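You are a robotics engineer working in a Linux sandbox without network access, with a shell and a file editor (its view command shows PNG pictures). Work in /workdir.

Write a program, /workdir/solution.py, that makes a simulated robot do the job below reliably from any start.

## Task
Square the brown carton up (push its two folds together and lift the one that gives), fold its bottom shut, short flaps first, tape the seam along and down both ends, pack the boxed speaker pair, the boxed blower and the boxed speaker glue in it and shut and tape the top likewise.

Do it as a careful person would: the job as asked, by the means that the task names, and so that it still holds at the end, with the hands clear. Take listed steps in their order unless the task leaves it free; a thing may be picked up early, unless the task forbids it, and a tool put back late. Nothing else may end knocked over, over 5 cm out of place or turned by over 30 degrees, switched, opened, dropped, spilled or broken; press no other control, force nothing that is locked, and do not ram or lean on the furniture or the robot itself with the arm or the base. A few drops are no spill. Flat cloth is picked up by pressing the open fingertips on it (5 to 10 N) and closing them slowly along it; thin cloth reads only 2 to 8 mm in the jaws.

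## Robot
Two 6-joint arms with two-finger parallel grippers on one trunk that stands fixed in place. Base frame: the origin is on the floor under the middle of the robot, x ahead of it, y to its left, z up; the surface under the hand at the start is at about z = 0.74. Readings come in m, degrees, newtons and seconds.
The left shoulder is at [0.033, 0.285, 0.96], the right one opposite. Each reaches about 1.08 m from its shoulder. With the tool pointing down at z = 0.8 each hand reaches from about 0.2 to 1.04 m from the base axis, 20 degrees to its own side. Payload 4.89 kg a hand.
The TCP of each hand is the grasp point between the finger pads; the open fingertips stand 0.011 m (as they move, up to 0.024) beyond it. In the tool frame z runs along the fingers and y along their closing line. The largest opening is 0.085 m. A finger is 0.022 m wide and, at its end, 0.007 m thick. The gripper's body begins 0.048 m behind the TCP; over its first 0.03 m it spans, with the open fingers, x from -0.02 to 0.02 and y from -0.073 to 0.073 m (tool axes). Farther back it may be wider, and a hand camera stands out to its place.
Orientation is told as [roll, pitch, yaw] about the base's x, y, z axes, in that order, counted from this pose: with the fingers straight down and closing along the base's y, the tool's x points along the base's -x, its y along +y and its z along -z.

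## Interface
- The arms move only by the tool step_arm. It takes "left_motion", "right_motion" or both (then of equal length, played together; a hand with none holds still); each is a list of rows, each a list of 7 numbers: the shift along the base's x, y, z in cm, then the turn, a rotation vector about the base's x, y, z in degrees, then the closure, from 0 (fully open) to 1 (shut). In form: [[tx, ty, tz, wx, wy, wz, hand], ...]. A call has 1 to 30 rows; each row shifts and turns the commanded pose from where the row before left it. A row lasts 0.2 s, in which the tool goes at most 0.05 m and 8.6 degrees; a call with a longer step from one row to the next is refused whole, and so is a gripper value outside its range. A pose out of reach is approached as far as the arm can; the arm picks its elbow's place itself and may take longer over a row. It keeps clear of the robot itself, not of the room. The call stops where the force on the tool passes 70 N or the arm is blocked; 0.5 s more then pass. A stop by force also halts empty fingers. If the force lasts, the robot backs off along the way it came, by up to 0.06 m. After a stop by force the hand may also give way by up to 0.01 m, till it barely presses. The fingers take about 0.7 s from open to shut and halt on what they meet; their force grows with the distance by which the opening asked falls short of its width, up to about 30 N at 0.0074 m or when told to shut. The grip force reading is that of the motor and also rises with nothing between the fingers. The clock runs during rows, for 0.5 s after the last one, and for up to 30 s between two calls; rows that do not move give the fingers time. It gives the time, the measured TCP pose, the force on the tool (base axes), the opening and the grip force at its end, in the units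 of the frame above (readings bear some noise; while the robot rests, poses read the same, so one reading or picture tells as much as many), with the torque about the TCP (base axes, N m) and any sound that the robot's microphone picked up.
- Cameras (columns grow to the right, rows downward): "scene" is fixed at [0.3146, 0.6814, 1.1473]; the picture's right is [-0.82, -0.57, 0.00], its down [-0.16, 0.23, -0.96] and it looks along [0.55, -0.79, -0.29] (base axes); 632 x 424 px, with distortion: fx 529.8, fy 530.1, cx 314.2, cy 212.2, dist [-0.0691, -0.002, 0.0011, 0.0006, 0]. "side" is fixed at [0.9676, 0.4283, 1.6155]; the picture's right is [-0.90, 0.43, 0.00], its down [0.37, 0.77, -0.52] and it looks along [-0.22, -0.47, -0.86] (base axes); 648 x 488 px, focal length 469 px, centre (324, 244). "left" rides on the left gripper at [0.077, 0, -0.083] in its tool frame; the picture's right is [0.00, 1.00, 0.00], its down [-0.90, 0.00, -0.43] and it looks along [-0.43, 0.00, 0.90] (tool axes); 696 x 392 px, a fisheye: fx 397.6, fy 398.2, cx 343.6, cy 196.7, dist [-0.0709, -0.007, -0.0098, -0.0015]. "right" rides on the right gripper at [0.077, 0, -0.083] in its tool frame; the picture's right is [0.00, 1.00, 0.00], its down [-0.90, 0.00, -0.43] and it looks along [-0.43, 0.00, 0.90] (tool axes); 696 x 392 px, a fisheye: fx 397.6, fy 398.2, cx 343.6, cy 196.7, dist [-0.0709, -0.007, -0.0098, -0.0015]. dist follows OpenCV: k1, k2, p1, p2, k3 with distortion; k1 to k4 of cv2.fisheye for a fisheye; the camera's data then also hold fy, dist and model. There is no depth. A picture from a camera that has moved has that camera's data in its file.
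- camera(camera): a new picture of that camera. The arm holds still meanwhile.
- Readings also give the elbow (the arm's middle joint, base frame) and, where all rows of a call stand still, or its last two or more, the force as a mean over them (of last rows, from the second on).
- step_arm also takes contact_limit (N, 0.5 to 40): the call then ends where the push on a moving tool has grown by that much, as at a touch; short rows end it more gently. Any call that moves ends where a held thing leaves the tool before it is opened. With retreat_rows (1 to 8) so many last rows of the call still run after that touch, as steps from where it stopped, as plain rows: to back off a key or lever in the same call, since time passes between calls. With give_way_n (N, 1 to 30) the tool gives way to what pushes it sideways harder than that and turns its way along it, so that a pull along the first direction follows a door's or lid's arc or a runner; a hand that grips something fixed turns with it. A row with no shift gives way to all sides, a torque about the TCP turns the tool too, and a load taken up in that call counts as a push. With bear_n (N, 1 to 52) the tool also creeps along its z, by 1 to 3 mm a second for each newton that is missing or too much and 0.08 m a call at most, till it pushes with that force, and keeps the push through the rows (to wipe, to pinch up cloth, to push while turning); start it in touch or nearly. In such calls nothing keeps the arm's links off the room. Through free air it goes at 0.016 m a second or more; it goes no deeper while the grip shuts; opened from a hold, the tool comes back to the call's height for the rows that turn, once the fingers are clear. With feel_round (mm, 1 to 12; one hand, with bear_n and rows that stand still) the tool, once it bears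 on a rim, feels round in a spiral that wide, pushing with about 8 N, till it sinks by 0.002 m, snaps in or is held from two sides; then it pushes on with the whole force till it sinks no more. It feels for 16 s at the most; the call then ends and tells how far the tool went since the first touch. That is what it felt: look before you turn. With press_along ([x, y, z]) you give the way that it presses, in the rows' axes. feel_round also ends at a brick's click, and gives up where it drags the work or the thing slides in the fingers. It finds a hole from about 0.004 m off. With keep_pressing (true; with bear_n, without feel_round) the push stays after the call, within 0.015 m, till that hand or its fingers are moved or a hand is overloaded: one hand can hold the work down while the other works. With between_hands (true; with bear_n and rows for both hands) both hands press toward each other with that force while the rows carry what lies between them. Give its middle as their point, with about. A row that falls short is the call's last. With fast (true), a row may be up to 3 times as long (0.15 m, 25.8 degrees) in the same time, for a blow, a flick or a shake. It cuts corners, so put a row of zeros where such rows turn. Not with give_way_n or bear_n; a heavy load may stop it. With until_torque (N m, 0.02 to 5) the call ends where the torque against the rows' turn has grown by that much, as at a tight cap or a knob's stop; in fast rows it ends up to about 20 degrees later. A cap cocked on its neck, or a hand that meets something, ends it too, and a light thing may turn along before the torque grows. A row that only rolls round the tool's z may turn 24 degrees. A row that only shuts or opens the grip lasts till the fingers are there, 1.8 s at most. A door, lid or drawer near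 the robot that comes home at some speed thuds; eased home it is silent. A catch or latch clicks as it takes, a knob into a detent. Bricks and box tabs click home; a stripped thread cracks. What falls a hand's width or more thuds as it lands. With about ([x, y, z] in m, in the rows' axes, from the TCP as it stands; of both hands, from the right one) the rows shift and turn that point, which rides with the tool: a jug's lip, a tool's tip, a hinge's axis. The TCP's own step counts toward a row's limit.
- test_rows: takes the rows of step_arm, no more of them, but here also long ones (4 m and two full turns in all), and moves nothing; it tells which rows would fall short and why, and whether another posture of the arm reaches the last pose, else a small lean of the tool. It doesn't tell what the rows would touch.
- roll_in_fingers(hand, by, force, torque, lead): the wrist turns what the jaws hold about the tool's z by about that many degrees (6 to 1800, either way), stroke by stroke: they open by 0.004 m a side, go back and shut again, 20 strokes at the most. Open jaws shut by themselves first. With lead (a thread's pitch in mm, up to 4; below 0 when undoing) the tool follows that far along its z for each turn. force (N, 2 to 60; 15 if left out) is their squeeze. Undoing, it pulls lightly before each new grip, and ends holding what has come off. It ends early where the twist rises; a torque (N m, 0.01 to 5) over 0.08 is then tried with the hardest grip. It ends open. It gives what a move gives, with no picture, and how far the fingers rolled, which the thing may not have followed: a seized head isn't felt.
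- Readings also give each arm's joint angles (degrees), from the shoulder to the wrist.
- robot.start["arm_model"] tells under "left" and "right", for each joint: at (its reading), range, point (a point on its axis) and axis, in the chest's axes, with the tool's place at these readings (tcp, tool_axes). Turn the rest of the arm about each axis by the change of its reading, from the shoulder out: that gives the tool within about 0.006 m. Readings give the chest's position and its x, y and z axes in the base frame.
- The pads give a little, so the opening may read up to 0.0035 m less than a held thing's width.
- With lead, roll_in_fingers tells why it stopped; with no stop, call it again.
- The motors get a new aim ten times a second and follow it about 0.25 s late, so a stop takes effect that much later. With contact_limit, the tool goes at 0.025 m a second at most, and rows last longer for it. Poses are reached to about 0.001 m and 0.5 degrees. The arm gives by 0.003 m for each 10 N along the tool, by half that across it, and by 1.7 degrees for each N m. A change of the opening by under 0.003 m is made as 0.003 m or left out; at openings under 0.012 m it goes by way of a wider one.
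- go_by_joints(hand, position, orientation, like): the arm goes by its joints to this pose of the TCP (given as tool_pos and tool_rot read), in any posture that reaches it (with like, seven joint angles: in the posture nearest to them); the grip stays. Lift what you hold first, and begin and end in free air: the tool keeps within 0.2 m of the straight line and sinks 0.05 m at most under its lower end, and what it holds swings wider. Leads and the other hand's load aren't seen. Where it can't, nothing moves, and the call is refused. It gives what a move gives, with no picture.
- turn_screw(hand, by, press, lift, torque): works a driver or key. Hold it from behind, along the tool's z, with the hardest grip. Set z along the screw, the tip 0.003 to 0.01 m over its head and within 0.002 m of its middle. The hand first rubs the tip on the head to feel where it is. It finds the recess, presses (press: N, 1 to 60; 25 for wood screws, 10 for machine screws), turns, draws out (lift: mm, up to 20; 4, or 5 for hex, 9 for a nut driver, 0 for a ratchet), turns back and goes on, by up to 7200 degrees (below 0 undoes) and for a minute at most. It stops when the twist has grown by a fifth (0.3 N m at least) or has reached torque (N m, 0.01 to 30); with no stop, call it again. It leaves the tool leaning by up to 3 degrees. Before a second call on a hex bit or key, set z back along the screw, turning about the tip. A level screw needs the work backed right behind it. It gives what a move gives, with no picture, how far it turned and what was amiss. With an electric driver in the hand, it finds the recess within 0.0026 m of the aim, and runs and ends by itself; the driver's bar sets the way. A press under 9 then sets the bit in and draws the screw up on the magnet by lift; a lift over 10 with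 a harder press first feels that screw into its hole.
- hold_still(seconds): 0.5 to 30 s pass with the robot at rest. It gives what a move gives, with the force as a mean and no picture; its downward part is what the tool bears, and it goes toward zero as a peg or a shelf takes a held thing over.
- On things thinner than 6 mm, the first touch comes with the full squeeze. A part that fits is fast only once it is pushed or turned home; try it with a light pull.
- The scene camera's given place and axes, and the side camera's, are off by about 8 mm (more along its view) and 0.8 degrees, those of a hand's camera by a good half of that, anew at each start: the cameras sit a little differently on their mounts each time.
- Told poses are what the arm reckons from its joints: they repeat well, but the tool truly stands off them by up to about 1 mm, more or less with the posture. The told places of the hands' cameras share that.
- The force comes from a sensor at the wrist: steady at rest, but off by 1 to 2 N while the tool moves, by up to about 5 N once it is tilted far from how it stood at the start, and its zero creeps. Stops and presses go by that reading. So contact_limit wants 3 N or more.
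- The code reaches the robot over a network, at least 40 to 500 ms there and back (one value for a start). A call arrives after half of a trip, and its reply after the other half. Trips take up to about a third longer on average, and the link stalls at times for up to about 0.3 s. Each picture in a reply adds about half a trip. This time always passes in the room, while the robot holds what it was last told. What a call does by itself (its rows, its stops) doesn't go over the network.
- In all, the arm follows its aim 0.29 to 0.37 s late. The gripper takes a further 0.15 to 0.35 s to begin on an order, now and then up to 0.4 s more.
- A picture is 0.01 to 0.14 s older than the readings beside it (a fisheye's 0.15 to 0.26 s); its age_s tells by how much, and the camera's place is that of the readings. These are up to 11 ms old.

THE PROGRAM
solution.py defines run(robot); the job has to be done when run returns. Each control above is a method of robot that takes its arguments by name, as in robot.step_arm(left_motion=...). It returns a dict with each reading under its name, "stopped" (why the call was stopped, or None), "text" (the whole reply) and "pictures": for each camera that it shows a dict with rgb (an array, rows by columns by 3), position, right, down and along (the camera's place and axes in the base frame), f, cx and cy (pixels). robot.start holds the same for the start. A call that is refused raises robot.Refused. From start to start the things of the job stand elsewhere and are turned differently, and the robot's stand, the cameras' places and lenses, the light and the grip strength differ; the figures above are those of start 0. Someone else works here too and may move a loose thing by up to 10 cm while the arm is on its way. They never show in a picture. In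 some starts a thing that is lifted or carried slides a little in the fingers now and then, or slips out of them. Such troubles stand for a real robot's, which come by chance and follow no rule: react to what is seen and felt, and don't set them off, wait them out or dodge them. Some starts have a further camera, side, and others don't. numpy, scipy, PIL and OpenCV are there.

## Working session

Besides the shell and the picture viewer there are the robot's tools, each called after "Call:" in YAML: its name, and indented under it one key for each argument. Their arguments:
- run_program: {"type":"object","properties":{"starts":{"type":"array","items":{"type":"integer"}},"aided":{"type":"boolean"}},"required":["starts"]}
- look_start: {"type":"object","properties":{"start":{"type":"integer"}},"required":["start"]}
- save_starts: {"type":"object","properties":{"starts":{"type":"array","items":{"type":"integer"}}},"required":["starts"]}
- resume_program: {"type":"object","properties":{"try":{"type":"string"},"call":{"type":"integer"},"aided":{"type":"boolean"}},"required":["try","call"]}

Start 0 reads:
clock: 0.0
left_tool_pos: [0.5273, 0.1903, 1.0048]
left_tool_rot: [0.0, 0.0, 0.0]
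left_wrist_force: [0.0, 0.0, 0.0]
left_wrist_torque: [0.0, 0.0, 0.0]
left_width: 0.0851
left_grasp_force: 0.0
left_joint angles: [11.3, 4.8, 0.0, 105.6, 110.4, 90.0, 11.3]
left_elbow: [0.094, 0.4061, 1.3831]
right_tool_pos: [0.6276, -0.3344, 1.009]
right_tool_rot: [0.0, 0.0, 0.0]
right_wrist_force: [0.0, 0.0, 0.0]
right_wrist_torque: [0.0, 0.0, 0.0]
right_width: 0.0851
right_grasp_force: 0.0
right_joint angles: [-4.9, 11.7, 0.0, 96.9, 108.7, 90.0, -4.9]
right_elbow: [0.1468, -0.4201, 1.376]
chest position: [-0.0002, -0.0, 0.96]
chest axes: [[1.0, 0.0, 0.0], [0.0, 1.0, 0.0], [0.0, 0.0, 1.0]]
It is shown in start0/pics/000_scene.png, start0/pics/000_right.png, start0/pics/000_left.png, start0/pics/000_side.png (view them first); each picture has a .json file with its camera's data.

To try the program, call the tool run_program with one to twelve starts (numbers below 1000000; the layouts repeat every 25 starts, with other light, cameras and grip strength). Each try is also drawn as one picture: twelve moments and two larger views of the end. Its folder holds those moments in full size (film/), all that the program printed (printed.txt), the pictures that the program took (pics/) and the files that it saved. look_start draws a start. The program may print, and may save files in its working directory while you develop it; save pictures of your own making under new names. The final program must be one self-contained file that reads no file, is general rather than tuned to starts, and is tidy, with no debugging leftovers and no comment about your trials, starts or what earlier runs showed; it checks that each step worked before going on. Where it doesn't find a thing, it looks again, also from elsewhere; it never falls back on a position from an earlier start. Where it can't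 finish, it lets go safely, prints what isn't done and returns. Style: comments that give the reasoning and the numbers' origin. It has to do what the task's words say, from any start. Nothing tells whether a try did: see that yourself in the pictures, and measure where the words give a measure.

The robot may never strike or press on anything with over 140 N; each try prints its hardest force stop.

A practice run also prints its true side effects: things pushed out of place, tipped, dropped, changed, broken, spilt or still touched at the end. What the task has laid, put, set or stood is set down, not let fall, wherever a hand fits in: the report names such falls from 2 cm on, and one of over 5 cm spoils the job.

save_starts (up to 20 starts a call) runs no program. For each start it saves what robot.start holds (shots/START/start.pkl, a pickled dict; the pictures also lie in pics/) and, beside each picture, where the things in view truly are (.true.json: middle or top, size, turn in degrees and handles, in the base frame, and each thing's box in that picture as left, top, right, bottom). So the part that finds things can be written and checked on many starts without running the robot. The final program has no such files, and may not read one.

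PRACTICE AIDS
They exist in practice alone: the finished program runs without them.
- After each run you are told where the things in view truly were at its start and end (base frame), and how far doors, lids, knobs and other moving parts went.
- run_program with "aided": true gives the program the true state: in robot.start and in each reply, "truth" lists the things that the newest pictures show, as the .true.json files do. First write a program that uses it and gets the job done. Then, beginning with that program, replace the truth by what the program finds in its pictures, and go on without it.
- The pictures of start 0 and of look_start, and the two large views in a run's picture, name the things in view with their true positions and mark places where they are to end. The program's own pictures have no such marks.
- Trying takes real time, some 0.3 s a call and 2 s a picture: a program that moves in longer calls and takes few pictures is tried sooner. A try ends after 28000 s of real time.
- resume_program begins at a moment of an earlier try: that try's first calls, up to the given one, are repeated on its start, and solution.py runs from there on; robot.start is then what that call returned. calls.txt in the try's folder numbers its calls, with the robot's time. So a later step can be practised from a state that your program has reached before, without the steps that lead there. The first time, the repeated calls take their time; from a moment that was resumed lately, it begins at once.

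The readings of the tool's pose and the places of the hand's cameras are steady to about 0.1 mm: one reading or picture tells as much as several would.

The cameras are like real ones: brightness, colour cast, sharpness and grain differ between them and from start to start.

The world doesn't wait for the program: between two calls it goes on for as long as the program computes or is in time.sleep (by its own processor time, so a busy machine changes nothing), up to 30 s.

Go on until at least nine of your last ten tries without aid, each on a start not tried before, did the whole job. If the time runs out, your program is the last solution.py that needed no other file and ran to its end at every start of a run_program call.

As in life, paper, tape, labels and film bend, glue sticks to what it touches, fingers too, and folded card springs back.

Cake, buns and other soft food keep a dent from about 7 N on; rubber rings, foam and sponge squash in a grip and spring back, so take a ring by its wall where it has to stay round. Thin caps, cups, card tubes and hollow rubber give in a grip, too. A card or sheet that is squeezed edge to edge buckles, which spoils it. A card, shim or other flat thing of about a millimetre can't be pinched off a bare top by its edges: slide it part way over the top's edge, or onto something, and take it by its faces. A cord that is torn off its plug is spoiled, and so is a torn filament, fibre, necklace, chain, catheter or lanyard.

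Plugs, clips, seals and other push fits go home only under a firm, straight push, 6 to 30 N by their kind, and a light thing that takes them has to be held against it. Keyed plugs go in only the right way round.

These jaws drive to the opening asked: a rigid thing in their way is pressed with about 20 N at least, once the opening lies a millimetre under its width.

```bash
cd /workdir; ls -laR . | head -60; for f in start0/pics/*.json; do echo $f; cat $f; echo; done; nproc; free -g; python3 -c "import numpy, scipy, cv2, PIL; print(numpy.__version__, scipy.__version__, cv2.__version__, PIL.__version__)"; python3 --version
```

```text
.:
total 16
drwxr-xr-x  4 agent agent 4096 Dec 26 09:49 .
drwxr-xr-x 22 root  root  4096 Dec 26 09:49 ..
drwxr-xr-x  2 agent agent 4096 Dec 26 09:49 pics
drwxr-xr-x  3 agent agent 4096 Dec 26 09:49 start0

./pics:
total 8
drwxr-xr-x 2 agent agent 4096 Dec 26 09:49 .
drwxr-xr-x 4 agent agent 4096 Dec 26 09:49 ..

./start0:
total 12
drwxr-xr-x 3 agent agent 4096 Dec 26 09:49 .
drwxr-xr-x 4 agent agent 4096 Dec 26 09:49 ..
drwxr-xr-x 2 agent agent 4096 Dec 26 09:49 pics

./start0/pics:
total 1456
drwxr-xr-x 2 agent agent   4096 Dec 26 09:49 .
drwxr-xr-x 3 agent agent   4096 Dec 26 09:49 ..
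-rw-r--r-- 1 agent agent    271 Jan  1  1970 000_left.json
-rw-r--r-- 1 agent agent 307376 Jan  1  1970 000_left.png
-rw-r--r-- 1 agent agent    273 Jan  1  1970 000_right.json
-rw-r--r-- 1 agent agent 358091 Jan  1  1970 000_right.png
-rw-r--r-- 1 agent agent    276 Jan  1  1970 000_scene.json
-rw-r--r-- 1 agent agent 342591 Jan  1  1970 000_scene.png
-rw-r--r-- 1 agent agent    198 Jan  1  1970 000_side.json
-rw-r--r-- 1 agent agent 449350 Jan  1  1970 000_side.png
start0/pics/000_left.json
{"position": [0.4497, 0.1899, 1.088], "right": [0.0005, 1.0, -0.0], "down": [0.9028, -0.0004, 0.4301], "along": [0.4301, -0.0002, -0.9028], "f": 397.6, "cx": 343.6, "cy": 196.7, "fy": 398.2, "dist": [-0.0709, -0.007, -0.0098, -0.0015], "model": "fisheye", "age_s": 0.224}
start0/pics/000_right.json
{"position": [0.5514, -0.3333, 1.0921], "right": [0.0009, 1.0, -0.0007], "down": [0.9023, -0.0004, 0.431], "along": [0.431, -0.001, -0.9023], "f": 397.6, "cx": 343.6, "cy": 196.7, "fy": 398.2, "dist": [-0.0709, -0.007, -0.0098, -0.0015], "model": "fisheye", "age_s": 0.174}
start0/pics/000_scene.json
{"position": [0.3146, 0.6814, 1.1473], "right": [-0.822, -0.5695, 0.0], "down": [-0.1625, 0.2346, -0.9584], "along": [0.5458, -0.7878, -0.2854], "f": 529.8, "cx": 314.2, "cy": 212.2, "fy": 530.1, "dist": [-0.0691, -0.002, 0.0011, 0.0006, 0], "model": "radial", "age_s": 0.025}
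start0/pics/000_side.json
{"position": [0.9676, 0.4283, 1.6155], "right": [-0.9013, 0.4333, 0.0], "down": [0.3708, 0.7713, -0.5174], "along": [-0.2242, -0.4663, -0.8558], "f": 468.7, "cx": 324.0, "cy": 244.0, "age_s": 0.038}
2
               total        used        free      shared  buff/cache   available
Mem:               3           0           3           0           0           3
Swap:              0           0           0
2.3.5 1.16.1 4.12.0 12.3.0
Python 3.13.15
```

View /workdir/start0/pics/000_scene.png

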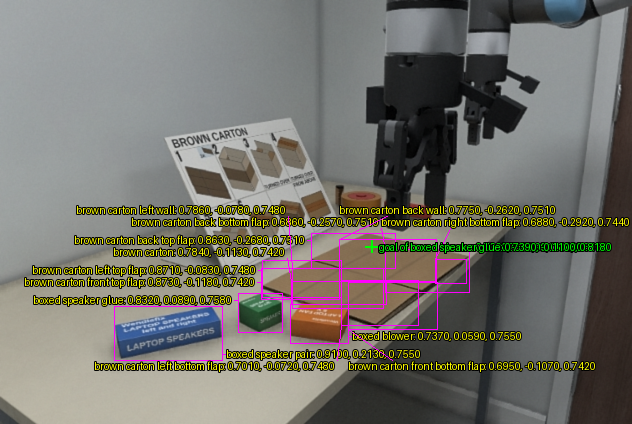

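View /workdir/start0/pics/000_side.png

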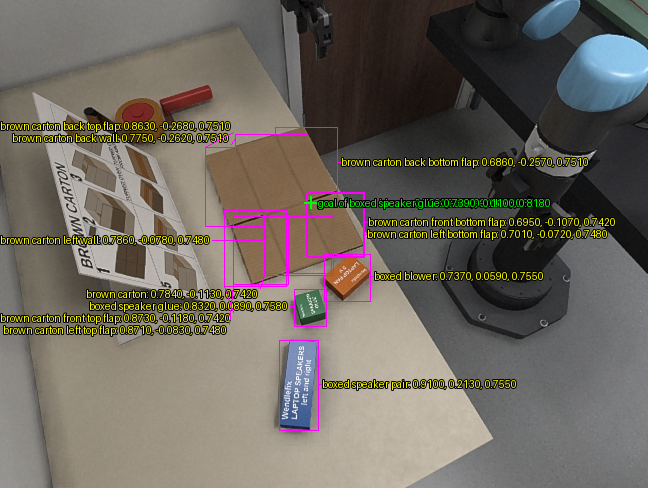

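View /workdir/start0/pics/000_left.png

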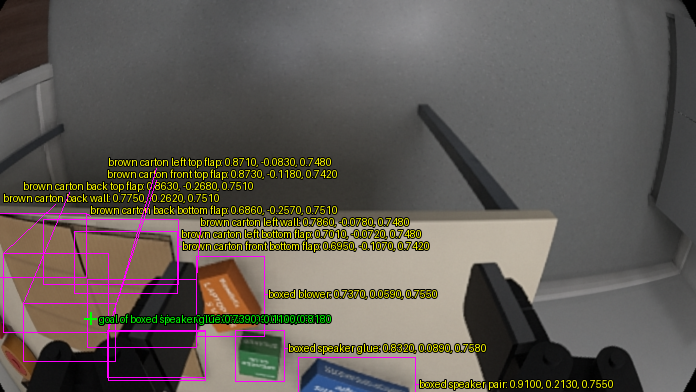

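View /workdir/start0/pics/000_right.png

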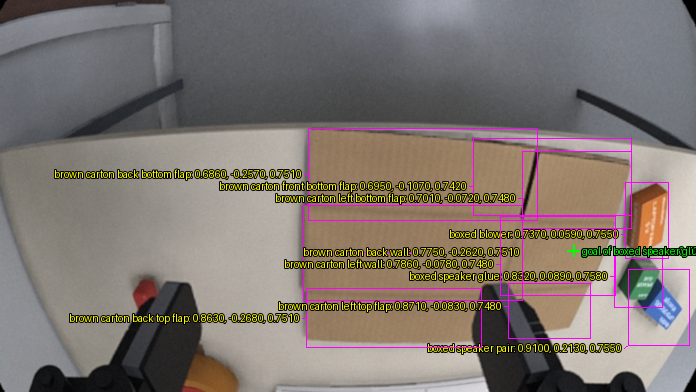

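Call:
save_starts:
  starts: [0,1,2,3,4,5,6,7,8,9,10,11,12,13,14,15,16,17,18,19]

```text
shots/0: start.pkl, pics/000_scene.true.json, pics/000_right.true.json, pics/000_left.true.json, pics/000_side.true.json
shots/1: start.pkl, pics/000_scene.true.json, pics/000_right.true.json, pics/000_left.true.json, pics/000_side.true.json
shots/2: start.pkl, pics/000_scene.true.json, pics/000_right.true.json, pics/000_left.true.json, pics/000_side.true.json
shots/3: start.pkl, pics/000_scene.true.json, pics/000_right.true.json, pics/000_left.true.json, pics/000_side.true.json
shots/4: start.pkl, pics/000_scene.true.json, pics/000_right.true.json, pics/000_left.true.json, pics/000_side.true.json
shots/5: start.pkl, pics/000_scene.true.json, pics/000_right.true.json, pics/000_left.true.json, pics/000_side.true.json
shots/6: start.pkl, pics/000_scene.true.json, pics/000_right.true.json, pics/000_left.true.json, pics/000_side.true.json
shots/7: start.pkl, pics/000_scene.true.json, pics/000_right.true.json, pics/000_left.true.json, pics/000_side.true.json
shots/8: start.pkl, pics/000_scene.true.json, pics/000_right.true.json, pics/000_left.true.json, pics/000_side.true.json
shots/9: start.pkl, pics/000_scene.true.json, pics/000_right.true.json, pics/000_left.true.json, pics/000_side.true.json
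shots/10: start.pkl, pics/000_scene.true.json, pics/000_right.true.json, pics/000_left.true.json, pics/000_side.true.json
shots/11: start.pkl, pics/000_scene.true.json, pics/000_right.true.json, pics/000_left.true.json, pics/000_side.true.json
shots/12: start.pkl, pics/000_scene.true.json, pics/000_right.true.json, pics/000_left.true.json, pics/000_side.true.json
shots/13: start.pkl, pics/000_scene.true.json, pics/000_right.true.json, pics/000_left.true.json, pics/000_side.true.json
shots/14: start.pkl, pics/000_scene.true.json, pics/000_right.true.json, pics/000_left.true.json, pics/000_side.true.json
shots/15: start.pkl, pics/000_scene.true.json, pics/000_right.true.json, pics/000_left.true.json, pics/000_side.true.json
shots/16: start.pkl, pics/000_scene.true.json, pics/000_right.true.json, pics/000_left.true.json, pics/000_side.true.json
shots/17: start.pkl, pics/000_scene.true.json, pics/000_right.true.json, pics/000_left.true.json, pics/000_side.true.json
shots/18: start.pkl, pics/000_scene.true.json, pics/000_right.true.json, pics/000_left.true.json, pics/000_side.true.json
shots/19: start.pkl, pics/000_scene.true.json, pics/000_right.true.json, pics/000_left.true.json, pics/000_side.true.json
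```

Call:
save_starts:
  starts: [20,21,22,23,24]

```text
shots/20: start.pkl, pics/000_scene.true.json, pics/000_right.true.json, pics/000_left.true.json, pics/000_side.true.json
shots/21: start.pkl, pics/000_scene.true.json, pics/000_right.true.json, pics/000_left.true.json, pics/000_side.true.json
shots/22: start.pkl, pics/000_scene.true.json, pics/000_right.true.json, pics/000_left.true.json, pics/000_side.true.json
shots/23: start.pkl, pics/000_scene.true.json, pics/000_right.true.json, pics/000_left.true.json, pics/000_side.true.json
shots/24: start.pkl, pics/000_scene.true.json, pics/000_right.true.json, pics/000_left.true.json, pics/000_side.true.json
```

```bash
cd /workdir; ls shots/0 shots/0/pics; cat shots/0/pics/000_side.true.json; echo; python3 -c "
import pickle
d=pickle.load(open('shots/0/start.pkl','rb'))
for k,v in d.items():
    if k=='pictures':
        for c,p in v.items(): print(c,{a:(b.shape if hasattr(b,'shape') and a=='rgb' else b) for a,b in p.items()})
    else: print(k,':',v)
"
```

```text
shots/0:
pics
start.pkl

shots/0/pics:
000_left.json
000_left.png
000_left.true.json
000_right.json
000_right.png
000_right.true.json
000_scene.json
000_scene.png
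000_scene.true.json
000_side.json
000_side.png
000_side.true.json
{"time_s": 0.0, "things": [{"name": "brown carton", "centre": [0.784, -0.113, 0.742], "size": [0.22, 0.101, 0.004], "yaw": -94.0, "tilt": 0, "foot_top_z": [0.74, 0.743], "box": [264, 216, 333, 275]}, {"name": "boxed speaker pair", "centre": [0.91, 0.213, 0.755], "size": [0.15, 0.052, 0.03], "yaw": -120.0, "tilt": 0, "foot_top_z": [0.74, 0.77], "box": [279, 340, 318, 430]}, {"name": "brown carton inside", "top": [0.739, -0.11, 0.818], "size": [0.208, 0.138], "yaw": -94.0}, {"name": "boxed blower", "centre": [0.737, 0.059, 0.755], "size": [0.078, 0.056, 0.03], "yaw": 18.0, "tilt": 0, "foot_top_z": [0.74, 0.77], "box": [324, 254, 370, 301]}, {"name": "boxed speaker glue", "centre": [0.832, 0.089, 0.758], "size": [0.05, 0.05, 0.036], "yaw": -99.0, "tilt": 0, "foot_top_z": [0.74, 0.776], "box": [294, 289, 326, 326]}, {"name": "brown carton right bottom flap", "centre": [0.688, -0.292, 0.744], "handles": [[0.659, -0.266, 0.744]], "moves": "turns", "axis": [0.06, 1.0, -0.03], "pivot": [0.726, -0.294, 0.744], "now": -0.0, "shut_open": [90.0, 0.0]}, {"name": "brown carton back bottom flap", "centre": [0.686, -0.257, 0.751], "handles": [[0.654, -0.291, 0.751]], "moves": "turns", "axis": [-0.06, -1.0, 0.0], "pivot": [0.724, -0.259, 0.751], "now": 0.0, "shut_open": [90.0, 0.0], "box": [275, 127, 337, 201]}, {"name": "brown carton back wall", "centre": [0.775, -0.262, 0.751], "moves": "turns", "axis": [-1.0, 0.06, 0.0], "pivot": [0.768, -0.372, 0.749], "now": 178.0, "shut_open": [90.0, 0.0], "box": [235, 134, 307, 216]}, {"name": "brown carton back top flap", "centre": [0.863, -0.268, 0.751], "handles": [[0.893, -0.27, 0.751]], "moves": "turns", "axis": [0.06, 1.0, 0.0], "pivot": [0.825, -0.265, 0.751], "now": 0.0, "shut_open":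 [90.0, 0.0], "box": [205, 147, 263, 226]}, {"name": "brown carton front bottom flap", "centre": [0.695, -0.107, 0.742], "handles": [[0.668, -0.07, 0.742]], "moves": "turns", "axis": [0.06, 1.0, 0.0], "pivot": [0.733, -0.11, 0.742], "now": 0.0, "shut_open": [90.0, 0.0], "box": [307, 192, 364, 257]}, {"name": "brown carton left bottom flap", "centre": [0.701, -0.072, 0.748], "handles": [[0.67, -0.094, 0.749]], "moves": "turns", "axis": [-0.06, -1.0, 0.03], "pivot": [0.74, -0.075, 0.748], "now": 0.0, "shut_open": [90.0, 0.0], "box": [306, 193, 363, 256]}, {"name": "brown carton left wall", "centre": [0.786, -0.078, 0.748], "moves": "turns", "axis": [-1.0, 0.06, 0.0], "pivot": [0.782, -0.153, 0.749], "now": 2.0, "shut_open": [90.0, 0.0], "box": [265, 203, 331, 273]}, {"name": "brown carton front top flap", "centre": [0.873, -0.118, 0.742], "handles": [[0.902, -0.12, 0.742]], "moves": "turns", "axis": [-0.06, -1.0, 0.0], "pivot": [0.835, -0.116, 0.742], "now": 0.0, "shut_open": [90.0, 0.0], "box": [224, 210, 286, 286]}, {"name": "brown carton left top flap", "centre": [0.871, -0.083, 0.748], "handles": [[0.901, -0.085, 0.748]], "moves": "turns", "axis": [0.06, 1.0, -0.03], "pivot": [0.833, -0.081, 0.748], "now": 0.0, "shut_open": [90.0, 0.0], "box": [233, 216, 288, 284]}]}
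stopped : None
text : clock: 0.0
left_tool_pos: [0.5273, 0.1903, 1.0048]
left_tool_rot: [0.0, 0.0, 0.0]
left_wrist_force: [0.0, 0.0, 0.0]
left_wrist_torque: [0.0, 0.0, 0.0]
left_width: 0.0851
left_grasp_force: 0.0
left_joint angles: [11.3, 4.8, 0.0, 105.6, 110.4, 90.0, 11.3]
left_elbow: [0.094, 0.4061, 1.3831]
right_tool_pos: [0.6276, -0.3344, 1.009]
right_tool_rot: [0.0, 0.0, 0.0]
right_wrist_force: [0.0, 0.0, 0.0]
right_wrist_torque: [0.0, 0.0, 0.0]
right_width: 0.0851
right_grasp_force: 0.0
right_joint angles: [-4.9, 11.7, 0.0, 96.9, 108.7, 90.0, -4.9]
right_elbow: [0.1468, -0.4201, 1.376]
chest position: [-0.0002, -0.0, 0.96]
chest axes: [[1.0, 0.0, 0.0], [0.0, 1.0, 0.0], [0.0, 0.0, 1.0]]
clock : 0.0
left_tool_pos : [0.5273, 0.1903, 1.0048]
left_tool_rot : [0.0, 0.0, 0.0]
left_wrist_force : [0.0, 0.0, 0.0]
left_wrist_torque : [0.0, 0.0, 0.0]
left_width : 0.0851
left_grasp_force : 0.0
left_joint angles : [11.3, 4.8, 0.0, 105.6, 110.4, 90.0, 11.3]
left_elbow : [0.094, 0.4061, 1.3831]
right_tool_pos : [0.6276, -0.3344, 1.009]
right_tool_rot : [0.0, 0.0, 0.0]
right_wrist_force : [0.0, 0.0, 0.0]
right_wrist_torque : [0.0, 0.0, 0.0]
right_width : 0.0851
right_grasp_force : 0.0
right_joint angles : [-4.9, 11.7, 0.0, 96.9, 108.7, 90.0, -4.9]
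right_elbow : [0.1468, -0.4201, 1.376]
chest position : [-0.0002, -0.0, 0.96]
chest axes : [[1.0, 0.0, 0.0], [0.0, 1.0, 0.0], [0.0, 0.0, 1.0]]
scene {'position': array([0.3146, 0.6814, 1.1473]), 'right': array([-0.822 , -0.5695,  0.    ]), 'down': array([-0.1625,  0.2346, -0.9584]), 'along': array([ 0.5458, -0.7878, -0.2854]), 'f': 529.8, 'cx': 314.2, 'cy': 212.2, 'fy': 530.1, 'dist': array([-0.0691, -0.002 ,  0.0011,  0.0006,  0.    ]), 'model': 'radial', 'age_s': 0.025, 'rgb': (424, 632, 3)}
right {'position': array([ 0.5514, -0.3333,  1.0921]), 'right': array([ 9.e-04,  1.e+00, -7.e-04]), 'down': array([ 9.023e-01, -4.000e-04,  4.310e-01]), 'along': array([ 0.431 , -0.001 , -0.9023]), 'f': 397.6, 'cx': 343.6, 'cy': 196.7, 'fy': 398.2, 'dist': array([-0.0709, -0.007 , -0.0098, -0.0015]), 'model': 'fisheye', 'age_s': 0.174, 'rgb': (392, 696, 3)}
left {'position': array([0.4497, 0.1899, 1.088 ]), 'right': array([ 5.e-04,  1.e+00, -0.e+00]), 'down': array([ 9.028e-01, -4.000e-04,  4.301e-01]), 'along': array([ 4.301e-01, -2.000e-04, -9.028e-01]), 'f': 397.6, 'cx': 343.6, 'cy': 196.7, 'fy': 398.2, 'dist': array([-0.0709, -0.007 , -0.0098, -0.0015]), 'model': 'fisheye', 'age_s': 0.224, 'rgb': (392, 696, 3)}
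side {'position': array([0.9676, 0.4283, 1.6155]), 'right': array([-0.9013,  0.4333,  0.    ]), 'down': array([ 0.3708,  0.7713, -0.5174]), 'along': array([-0.2242, -0.4663, -0.8558]), 'f': 468.7, 'cx': 324.0, 'cy': 244.0, 'age_s': 0.038, 'rgb': (488, 648, 3)}
arm_model : {'left': {'at': [11.26, 4.82, 0.0, 105.59, 110.42, 90.0, 11.27], 'range': [[-170.0, 170.0], [-95.0, 112.0], [0.0, 0.0], [2.0, 164.0], [-66.0, 273.0], [-170.0, 170.0], [-175.0, 175.0]], 'point': [[0.06, 0.42, 0.0], [0.0331, 0.2847, 0.0], [0.0331, 0.2847, 0.0], [0.0937, 0.4062, 0.4235], [0.454, 0.3344, 0.2868], [0.4292, 0.2099, 0.2868], [0.5273, 0.1903, 0.1868]], 'axis': [[0.0, 0.0, -1.0], [0.1952, 0.9808, 0.0], [0.0, 0.0, 0.0], [0.1952, 0.9808, 0.0], [-0.1952, -0.9808, 0.0], [0.9808, -0.1952, 0.0002], [-0.0002, 0.0001, 1.0]], 'slides': [False, False, False, False, False, False, False], 'tcp': [0.5273, 0.1903, 0.0447], 'tool_axes': [[-1.0, -0.0002, -0.0002], [-0.0002, 1.0, -0.0001], [0.0002, -0.0001, -1.0]]}, 'right': {'at': [-4.91, 11.73, 0.0, 96.87, 108.65, 90.03, -4.91], 'range': [[-170.0, 170.0], [-95.0, 112.0], [0.0, 0.0], [2.0, 164.0], [-66.0, 273.0], [-170.0, 170.0], [-175.0, 175.0]], 'point': [[0.06, -0.42, 0.0], [0.0718, -0.2825, 0.0], [0.0718, -0.2825, 0.0], [0.1467, -0.4204, 0.4161], [0.5168, -0.4523, 0.2911], [0.5277, -0.3257, 0.2911], [0.6274, -0.3343, 0.1912]], 'axis': [[0.0, 0.0, 1.0], [0.0857, 0.9963, 0.0], [0.0, 0.0, 0.0], [0.0857, 0.9963, 0.0], [-0.0857, -0.9963, 0.0], [-0.9963, 0.0857, -0.0009], [0.0008, -0.0005, -1.0]], 'slides': [False, False, False, False, False, False, False], 'tcp': [0.6275, -0.3344, 0.0491], 'tool_axes': [[-1.0, 0.0001, -0.0008], [0.0001, 1.0, -0.0005], [0.0008, -0.0005, -1.0]]}}
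```

```bash
cd /workdir; mkdir -p tmp; python3 -c "
import cv2, numpy as np, os
for cam in ['side','scene']:
  for g in range(0,25,9):
    ims=[]
    for s in range(g,min(25,g+9)):
        p=f'shots/{s}/pics/000_{cam}.png'
        im=cv2.imread(p) if os.path.exists(p) else np.zeros((488,648,3),np.uint8)
        im=cv2.resize(im,(640,460)); cv2.putText(im,str(s),(10,30),0,1,(0,0,255),2); ims.append(im)
    while len(ims)<9: ims.append(np.zeros_like(ims[0]))
    cv2.imwrite(f'tmp/{cam}_{g}.png',np.vstack([np.hstack(ims[i:i+3]) for i in (0,3,6)]))
"
python3 -c "
import json
for s in range(25):
    seen={}
    for c in ['side','scene','left','right']:
        try: d=json.load(open(f'/workdir/shots/{s}/pics/000_{c}.true.json'))
        except: continue
        for t in d['things']: seen[t['name']]=t
    print(s)
    for n,t in seen.items():
        if 'size' in t: print('   ',n,t.get('centre',t.get('top')),t['size'],t['yaw'],t.get('foot_top_z'), t.get('handles',''))
"
```

```text
0
    brown carton [0.784, -0.113, 0.742] [0.22, 0.101, 0.004] -94.0 [0.74, 0.743] 
    boxed speaker pair [0.91, 0.213, 0.755] [0.15, 0.052, 0.03] -120.0 [0.74, 0.77] 
    brown carton inside [0.739, -0.11, 0.818] [0.208, 0.138] -94.0 None 
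    boxed blower [0.737, 0.059, 0.755] [0.078, 0.056, 0.03] 18.0 [0.74, 0.77] 
    boxed speaker glue [0.832, 0.089, 0.758] [0.05, 0.05, 0.036] -99.0 [0.74, 0.776] 
1
    brown carton [0.825, -0.181, 0.742] [0.22, 0.101, 0.004] -98.0 [0.74, 0.743] 
    boxed speaker pair [1.012, 0.18, 0.755] [0.15, 0.052, 0.03] -15.0 [0.74, 0.77] 
    brown carton inside [0.781, -0.175, 0.818] [0.208, 0.138] -98.0 None 
    boxed blower [0.847, 0.049, 0.755] [0.078, 0.056, 0.03] 53.0 [0.74, 0.77] 
    boxed speaker glue [0.97, -0.025, 0.758] [0.05, 0.05, 0.036] 63.0 [0.74, 0.776] 
    red tape gun [0.947, -0.529, 0.769] [0.307, 0.125, 0.058] 28.0 [0.74, 0.798] [[0.873, -0.589, 0.769]]
2
    brown carton [0.795, -0.145, 0.742] [0.22, 0.101, 0.004] -98.0 [0.74, 0.743] 
    boxed speaker pair [0.913, 0.156, 0.755] [0.15, 0.052, 0.03] -106.0 [0.74, 0.77] 
    brown carton inside [0.751, -0.138, 0.818] [0.208, 0.138] -98.0 None 
    boxed blower [0.92, 0.013, 0.755] [0.078, 0.056, 0.03] -94.0 [0.74, 0.77] 
    boxed speaker glue [0.774, 0.155, 0.758] [0.05, 0.05, 0.036] -168.0 [0.74, 0.776] 
3
    brown carton [0.795, -0.225, 0.742] [0.22, 0.101, 0.004] -90.0 [0.74, 0.743] 
    boxed speaker pair [0.978, -0.008, 0.755] [0.15, 0.052, 0.03] 20.0 [0.74, 0.77] 
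    brown carton inside [0.75, -0.225, 0.818] [0.208, 0.138] -90.0 None 
    boxed blower [0.757, 0.099, 0.755] [0.078, 0.056, 0.03] 148.0 [0.74, 0.77] 
    boxed speaker glue [0.656, -0.025, 0.758] [0.05, 0.05, 0.036] 168.0 [0.74, 0.776] 
4
    brown carton [0.806, -0.216, 0.742] [0.22, 0.101, 0.004] -83.0 [0.74, 0.743] 
    boxed speaker pair [1.026, 0.138, 0.755] [0.15, 0.052, 0.03] 150.0 [0.74, 0.77] 
    brown carton inside [0.762, -0.221, 0.818] [0.208, 0.138] -83.0 None 
    boxed blower [0.768, 0.18, 0.755] [0.078, 0.056, 0.03] 77.0 [0.74, 0.77] 
    boxed speaker glue [0.717, 0.066, 0.758] [0.05, 0.05, 0.036] 135.0 [0.74, 0.776] 
5
    brown carton [0.724, -0.176, 0.742] [0.22, 0.101, 0.004] -83.0 [0.74, 0.743] 
    boxed speaker pair [0.994, 0.118, 0.755] [0.15, 0.052, 0.03] 122.0 [0.74, 0.77] 
    brown carton inside [0.679, -0.181, 0.818] [0.208, 0.138] -83.0 None 
    boxed blower [0.868, 0.057, 0.755] [0.078, 0.056, 0.03] -34.0 [0.74, 0.77] 
    boxed speaker glue [0.736, 0.01, 0.758] [0.05, 0.05, 0.036] -73.0 [0.74, 0.776] 
6
    brown carton [0.838, -0.063, 0.742] [0.22, 0.101, 0.004] -123.0 [0.74, 0.743] 
    boxed speaker pair [0.959, 0.26, 0.755] [0.15, 0.052, 0.03] -25.0 [0.74, 0.77] 
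    brown carton inside [0.801, -0.039, 0.818] [0.208, 0.138] -123.0 None 
    boxed blower [0.812, 0.277, 0.755] [0.078, 0.056, 0.03] -161.0 [0.74, 0.77] 
    boxed speaker glue [0.801, 0.18, 0.758] [0.05, 0.05, 0.036] 104.0 [0.74, 0.776] 
7
    brown carton [0.866, -0.131, 0.742] [0.22, 0.101, 0.004] -110.0 [0.74, 0.743] 
    boxed speaker pair [0.934, 0.086, 0.755] [0.15, 0.052, 0.03] -71.0 [0.74, 0.77] 
    brown carton inside [0.824, -0.115, 0.818] [0.208, 0.138] -110.0 None 
    boxed blower [0.823, 0.25, 0.755] [0.078, 0.056, 0.03] -127.0 [0.74, 0.77] 
    boxed speaker glue [1.086, 0.201, 0.758] [0.05, 0.05, 0.036] 176.0 [0.74, 0.776] 
8
    brown carton [0.771, -0.078, 0.742] [0.22, 0.101, 0.004] -86.0 [0.74, 0.743] 
    boxed speaker pair [1.045, 0.13, 0.755] [0.15, 0.052, 0.03] 149.0 [0.74, 0.77] 
    brown carton inside [0.726, -0.081, 0.818] [0.208, 0.138] -86.0 None 
    boxed blower [0.877, 0.277, 0.755] [0.078, 0.056, 0.03] 63.0 [0.74, 0.77] 
    boxed speaker glue [0.913, 0.061, 0.758] [0.05, 0.05, 0.036] -64.0 [0.74, 0.776] 
9
    brown carton [0.842, -0.074, 0.742] [0.22, 0.101, 0.004] -116.0 [0.74, 0.743] 
    boxed speaker pair [0.95, 0.233, 0.755] [0.15, 0.052, 0.03] -80.0 [0.74, 0.77] 
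    brown carton inside [0.802, -0.055, 0.818] [0.208, 0.138] -116.0 None 
    boxed blower [0.799, 0.193, 0.755] [0.078, 0.056, 0.03] -79.0 [0.74, 0.77] 
    boxed speaker glue [0.652, 0.038, 0.758] [0.05, 0.05, 0.036] -104.0 [0.74, 0.776] 
10
    brown carton [0.84, -0.265, 0.742] [0.22, 0.101, 0.004] -90.0 [0.74, 0.743] 
    boxed speaker pair [1.034, 0.076, 0.755] [0.15, 0.052, 0.03] 88.0 [0.74, 0.77] 
    brown carton inside [0.796, -0.266, 0.818] [0.208, 0.138] -90.0 None 
    boxed blower [0.878, -0.032, 0.755] [0.078, 0.056, 0.03] -148.0 [0.74, 0.77] 
    boxed speaker glue [0.762, -0.08, 0.758] [0.05, 0.05, 0.036] -115.0 [0.74, 0.776] 
11
    brown carton [0.868, -0.165, 0.742] [0.22, 0.101, 0.004] -99.0 [0.74, 0.743] 
    boxed speaker pair [0.875, 0.128, 0.755] [0.15, 0.052, 0.03] -100.0 [0.74, 0.77] 
    brown carton inside [0.824, -0.158, 0.818] [0.208, 0.138] -99.0 None 
    boxed blower [0.731, 0.139, 0.755] [0.078, 0.056, 0.03] 72.0 [0.74, 0.77] 
    boxed speaker glue [0.697, -0.009, 0.758] [0.05, 0.05, 0.036] 5.0 [0.74, 0.776] 
    red tape gun [0.882, -0.515, 0.769] [0.307, 0.125, 0.058] 3.0 [0.74, 0.798] [[0.789, -0.537, 0.769]]
12
    brown carton [0.808, -0.202, 0.742] [0.22, 0.101, 0.004] -79.0 [0.74, 0.743] 
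    boxed speaker pair [0.749, -0.03, 0.755] [0.15, 0.052, 0.03] 180.0 [0.74, 0.77] 
    brown carton inside [0.764, -0.21, 0.818] [0.208, 0.138] -79.0 None 
    boxed blower [0.903, 0.062, 0.755] [0.078, 0.056, 0.03] -156.0 [0.74, 0.77] 
    boxed speaker glue [0.869, -0.039, 0.758] [0.05, 0.05, 0.036] -95.0 [0.74, 0.776] 
13
    brown carton [0.864, -0.118, 0.742] [0.22, 0.101, 0.004] -123.0 [0.74, 0.743] 
    boxed speaker pair [0.707, 0.127, 0.755] [0.15, 0.052, 0.03] 3.0 [0.74, 0.77] 
    brown carton inside [0.827, -0.093, 0.818] [0.208, 0.138] -123.0 None 
    boxed blower [0.909, 0.116, 0.755] [0.078, 0.056, 0.03] 96.0 [0.74, 0.77] 
    boxed speaker glue [0.7, 0.013, 0.758] [0.05, 0.05, 0.036] 72.0 [0.74, 0.776] 
    red tape gun [0.908, -0.531, 0.769] [0.307, 0.125, 0.058] 12.0 [0.74, 0.798] [[0.82, -0.567, 0.769]]
14
    brown carton [0.777, -0.089, 0.742] [0.22, 0.101, 0.004] -97.0 [0.74, 0.743] 
    boxed speaker pair [0.946, 0.258, 0.755] [0.15, 0.052, 0.03] -33.0 [0.74, 0.77] 
    brown carton inside [0.732, -0.084, 0.818] [0.208, 0.138] -97.0 None 
    boxed blower [0.923, 0.076, 0.755] [0.078, 0.056, 0.03] -134.0 [0.74, 0.77] 
    boxed speaker glue [0.666, 0.205, 0.758] [0.05, 0.05, 0.036] 80.0 [0.74, 0.776] 
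15
    brown carton [0.806, -0.23, 0.742] [0.22, 0.101, 0.004] -70.0 [0.74, 0.743] 
    boxed speaker pair [0.879, 0.196, 0.755] [0.15, 0.052, 0.03] -34.0 [0.74, 0.77] 
    brown carton inside [0.764, -0.245, 0.818] [0.208, 0.138] -70.0 None 
    boxed blower [0.714, 0.029, 0.755] [0.078, 0.056, 0.03] -89.0 [0.74, 0.77] 
    boxed speaker glue [0.866, 0.059, 0.758] [0.05, 0.05, 0.036] -107.0 [0.74, 0.776] 
16
    brown carton [0.837, -0.169, 0.742] [0.22, 0.101, 0.004] -71.0 [0.74, 0.743] 
    boxed speaker pair [0.901, 0.224, 0.755] [0.15, 0.052, 0.03] -165.0 [0.74, 0.77] 
    brown carton inside [0.795, -0.183, 0.818] [0.208, 0.138] -71.0 None 
    boxed blower [0.92, 0.055, 0.755] [0.078, 0.056, 0.03] 114.0 [0.74, 0.77] 
    boxed speaker glue [0.721, 0.075, 0.758] [0.05, 0.05, 0.036] -150.0 [0.74, 0.776] 
17
    brown carton [0.788, -0.102, 0.742] [0.22, 0.101, 0.004] -81.0 [0.74, 0.743] 
    boxed speaker pair [1.016, 0.201, 0.755] [0.15, 0.052, 0.03] -64.0 [0.74, 0.77] 
    brown carton inside [0.744, -0.109, 0.818] [0.208, 0.138] -81.0 None 
    boxed blower [0.703, 0.15, 0.755] [0.078, 0.056, 0.03] -145.0 [0.74, 0.77] 
    boxed speaker glue [0.861, 0.106, 0.758] [0.05, 0.05, 0.036] 131.0 [0.74, 0.776] 
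18
    brown carton [0.792, -0.155, 0.742] [0.22, 0.101, 0.004] -85.0 [0.74, 0.743] 
    boxed speaker pair [1.028, 0.123, 0.755] [0.15, 0.052, 0.03] 28.0 [0.74, 0.77] 
    brown carton inside [0.747, -0.159, 0.818] [0.208, 0.138] -85.0 None 
    boxed blower [0.728, 0.027, 0.755] [0.078, 0.056, 0.03] -149.0 [0.74, 0.77] 
    boxed speaker glue [0.733, 0.129, 0.758] [0.05, 0.05, 0.036] 33.0 [0.74, 0.776] 
19
    brown carton [0.76, -0.247, 0.742] [0.22, 0.101, 0.004] -89.0 [0.74, 0.743] 
    boxed speaker pair [0.999, 0.068, 0.755] [0.15, 0.052, 0.03] 91.0 [0.74, 0.77] 
    brown carton inside [0.716, -0.248, 0.818] [0.208, 0.138] -89.0 None 
    boxed blower [0.749, 0.135, 0.755] [0.078, 0.056, 0.03] 158.0 [0.74, 0.77] 
    boxed speaker glue [0.791, -0.047, 0.758] [0.05, 0.05, 0.036] -150.0 [0.74, 0.776] 
20
    brown carton [0.83, -0.226, 0.742] [0.22, 0.101, 0.004] -122.0 [0.74, 0.743] 
    boxed speaker pair [0.946, -0.047, 0.755] [0.15, 0.052, 0.03] -6.0 [0.74, 0.77] 
    brown carton inside [0.792, -0.202, 0.818] [0.208, 0.138] -122.0 None 
    boxed blower [0.797, -0.01, 0.755] [0.078, 0.056, 0.03] -8.0 [0.74, 0.77] 
    boxed speaker glue [0.667, -0.066, 0.758] [0.05, 0.05, 0.036] -116.0 [0.74, 0.776] 
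21
    brown carton [0.829, -0.166, 0.742] [0.22, 0.101, 0.004] -55.0 [0.74, 0.743] 
    boxed speaker pair [0.808, 0.145, 0.755] [0.15, 0.052, 0.03] -150.0 [0.74, 0.77] 
    brown carton inside [0.793, -0.192, 0.818] [0.208, 0.138] -55.0 None 
    boxed blower [0.708, 0.002, 0.755] [0.078, 0.056, 0.03] 77.0 [0.74, 0.77] 
    boxed speaker glue [0.524, 0.042, 0.758] [0.05, 0.05, 0.036] 149.0 [0.74, 0.776] 
22
    brown carton [0.845, -0.125, 0.742] [0.22, 0.101, 0.004] -90.0 [0.74, 0.743] 
    boxed speaker pair [0.694, 0.143, 0.755] [0.15, 0.052, 0.03] -72.0 [0.74, 0.77] 
    brown carton inside [0.8, -0.125, 0.818] [0.208, 0.138] -90.0 None 
    boxed blower [1.044, 0.07, 0.755] [0.078, 0.056, 0.03] -53.0 [0.74, 0.77] 
    boxed speaker glue [0.785, 0.039, 0.758] [0.05, 0.05, 0.036] 177.0 [0.74, 0.776] 
23
    brown carton [0.725, -0.198, 0.742] [0.22, 0.101, 0.004] -76.0 [0.74, 0.743] 
    boxed speaker pair [0.915, 0.051, 0.755] [0.15, 0.052, 0.03] 85.0 [0.74, 0.77] 
    brown carton inside [0.682, -0.209, 0.818] [0.208, 0.138] -76.0 None 
    boxed blower [0.669, 0.159, 0.755] [0.078, 0.056, 0.03] -84.0 [0.74, 0.77] 
    boxed speaker glue [0.723, 0.014, 0.758] [0.05, 0.05, 0.036] 145.0 [0.74, 0.776] 
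24
    brown carton [0.704, -0.16, 0.742] [0.22, 0.101, 0.004] -90.0 [0.74, 0.743] 
    boxed speaker pair [0.946, -0.048, 0.755] [0.15, 0.052, 0.03] -102.0 [0.74, 0.77] 
    brown carton inside [0.659, -0.16, 0.818] [0.208, 0.138] -90.0 None 
    boxed blower [0.713, 0.082, 0.755] [0.078, 0.056, 0.03] -160.0 [0.74, 0.77] 
    boxed speaker glue [0.812, 0.091, 0.758] [0.05, 0.05, 0.036] -96.0 [0.74, 0.776] 
    red tape gun [0.818, -0.589, 0.769] [0.307, 0.125, 0.058] 13.0 [0.74, 0.798] [[0.731, -0.627, 0.769]]
```

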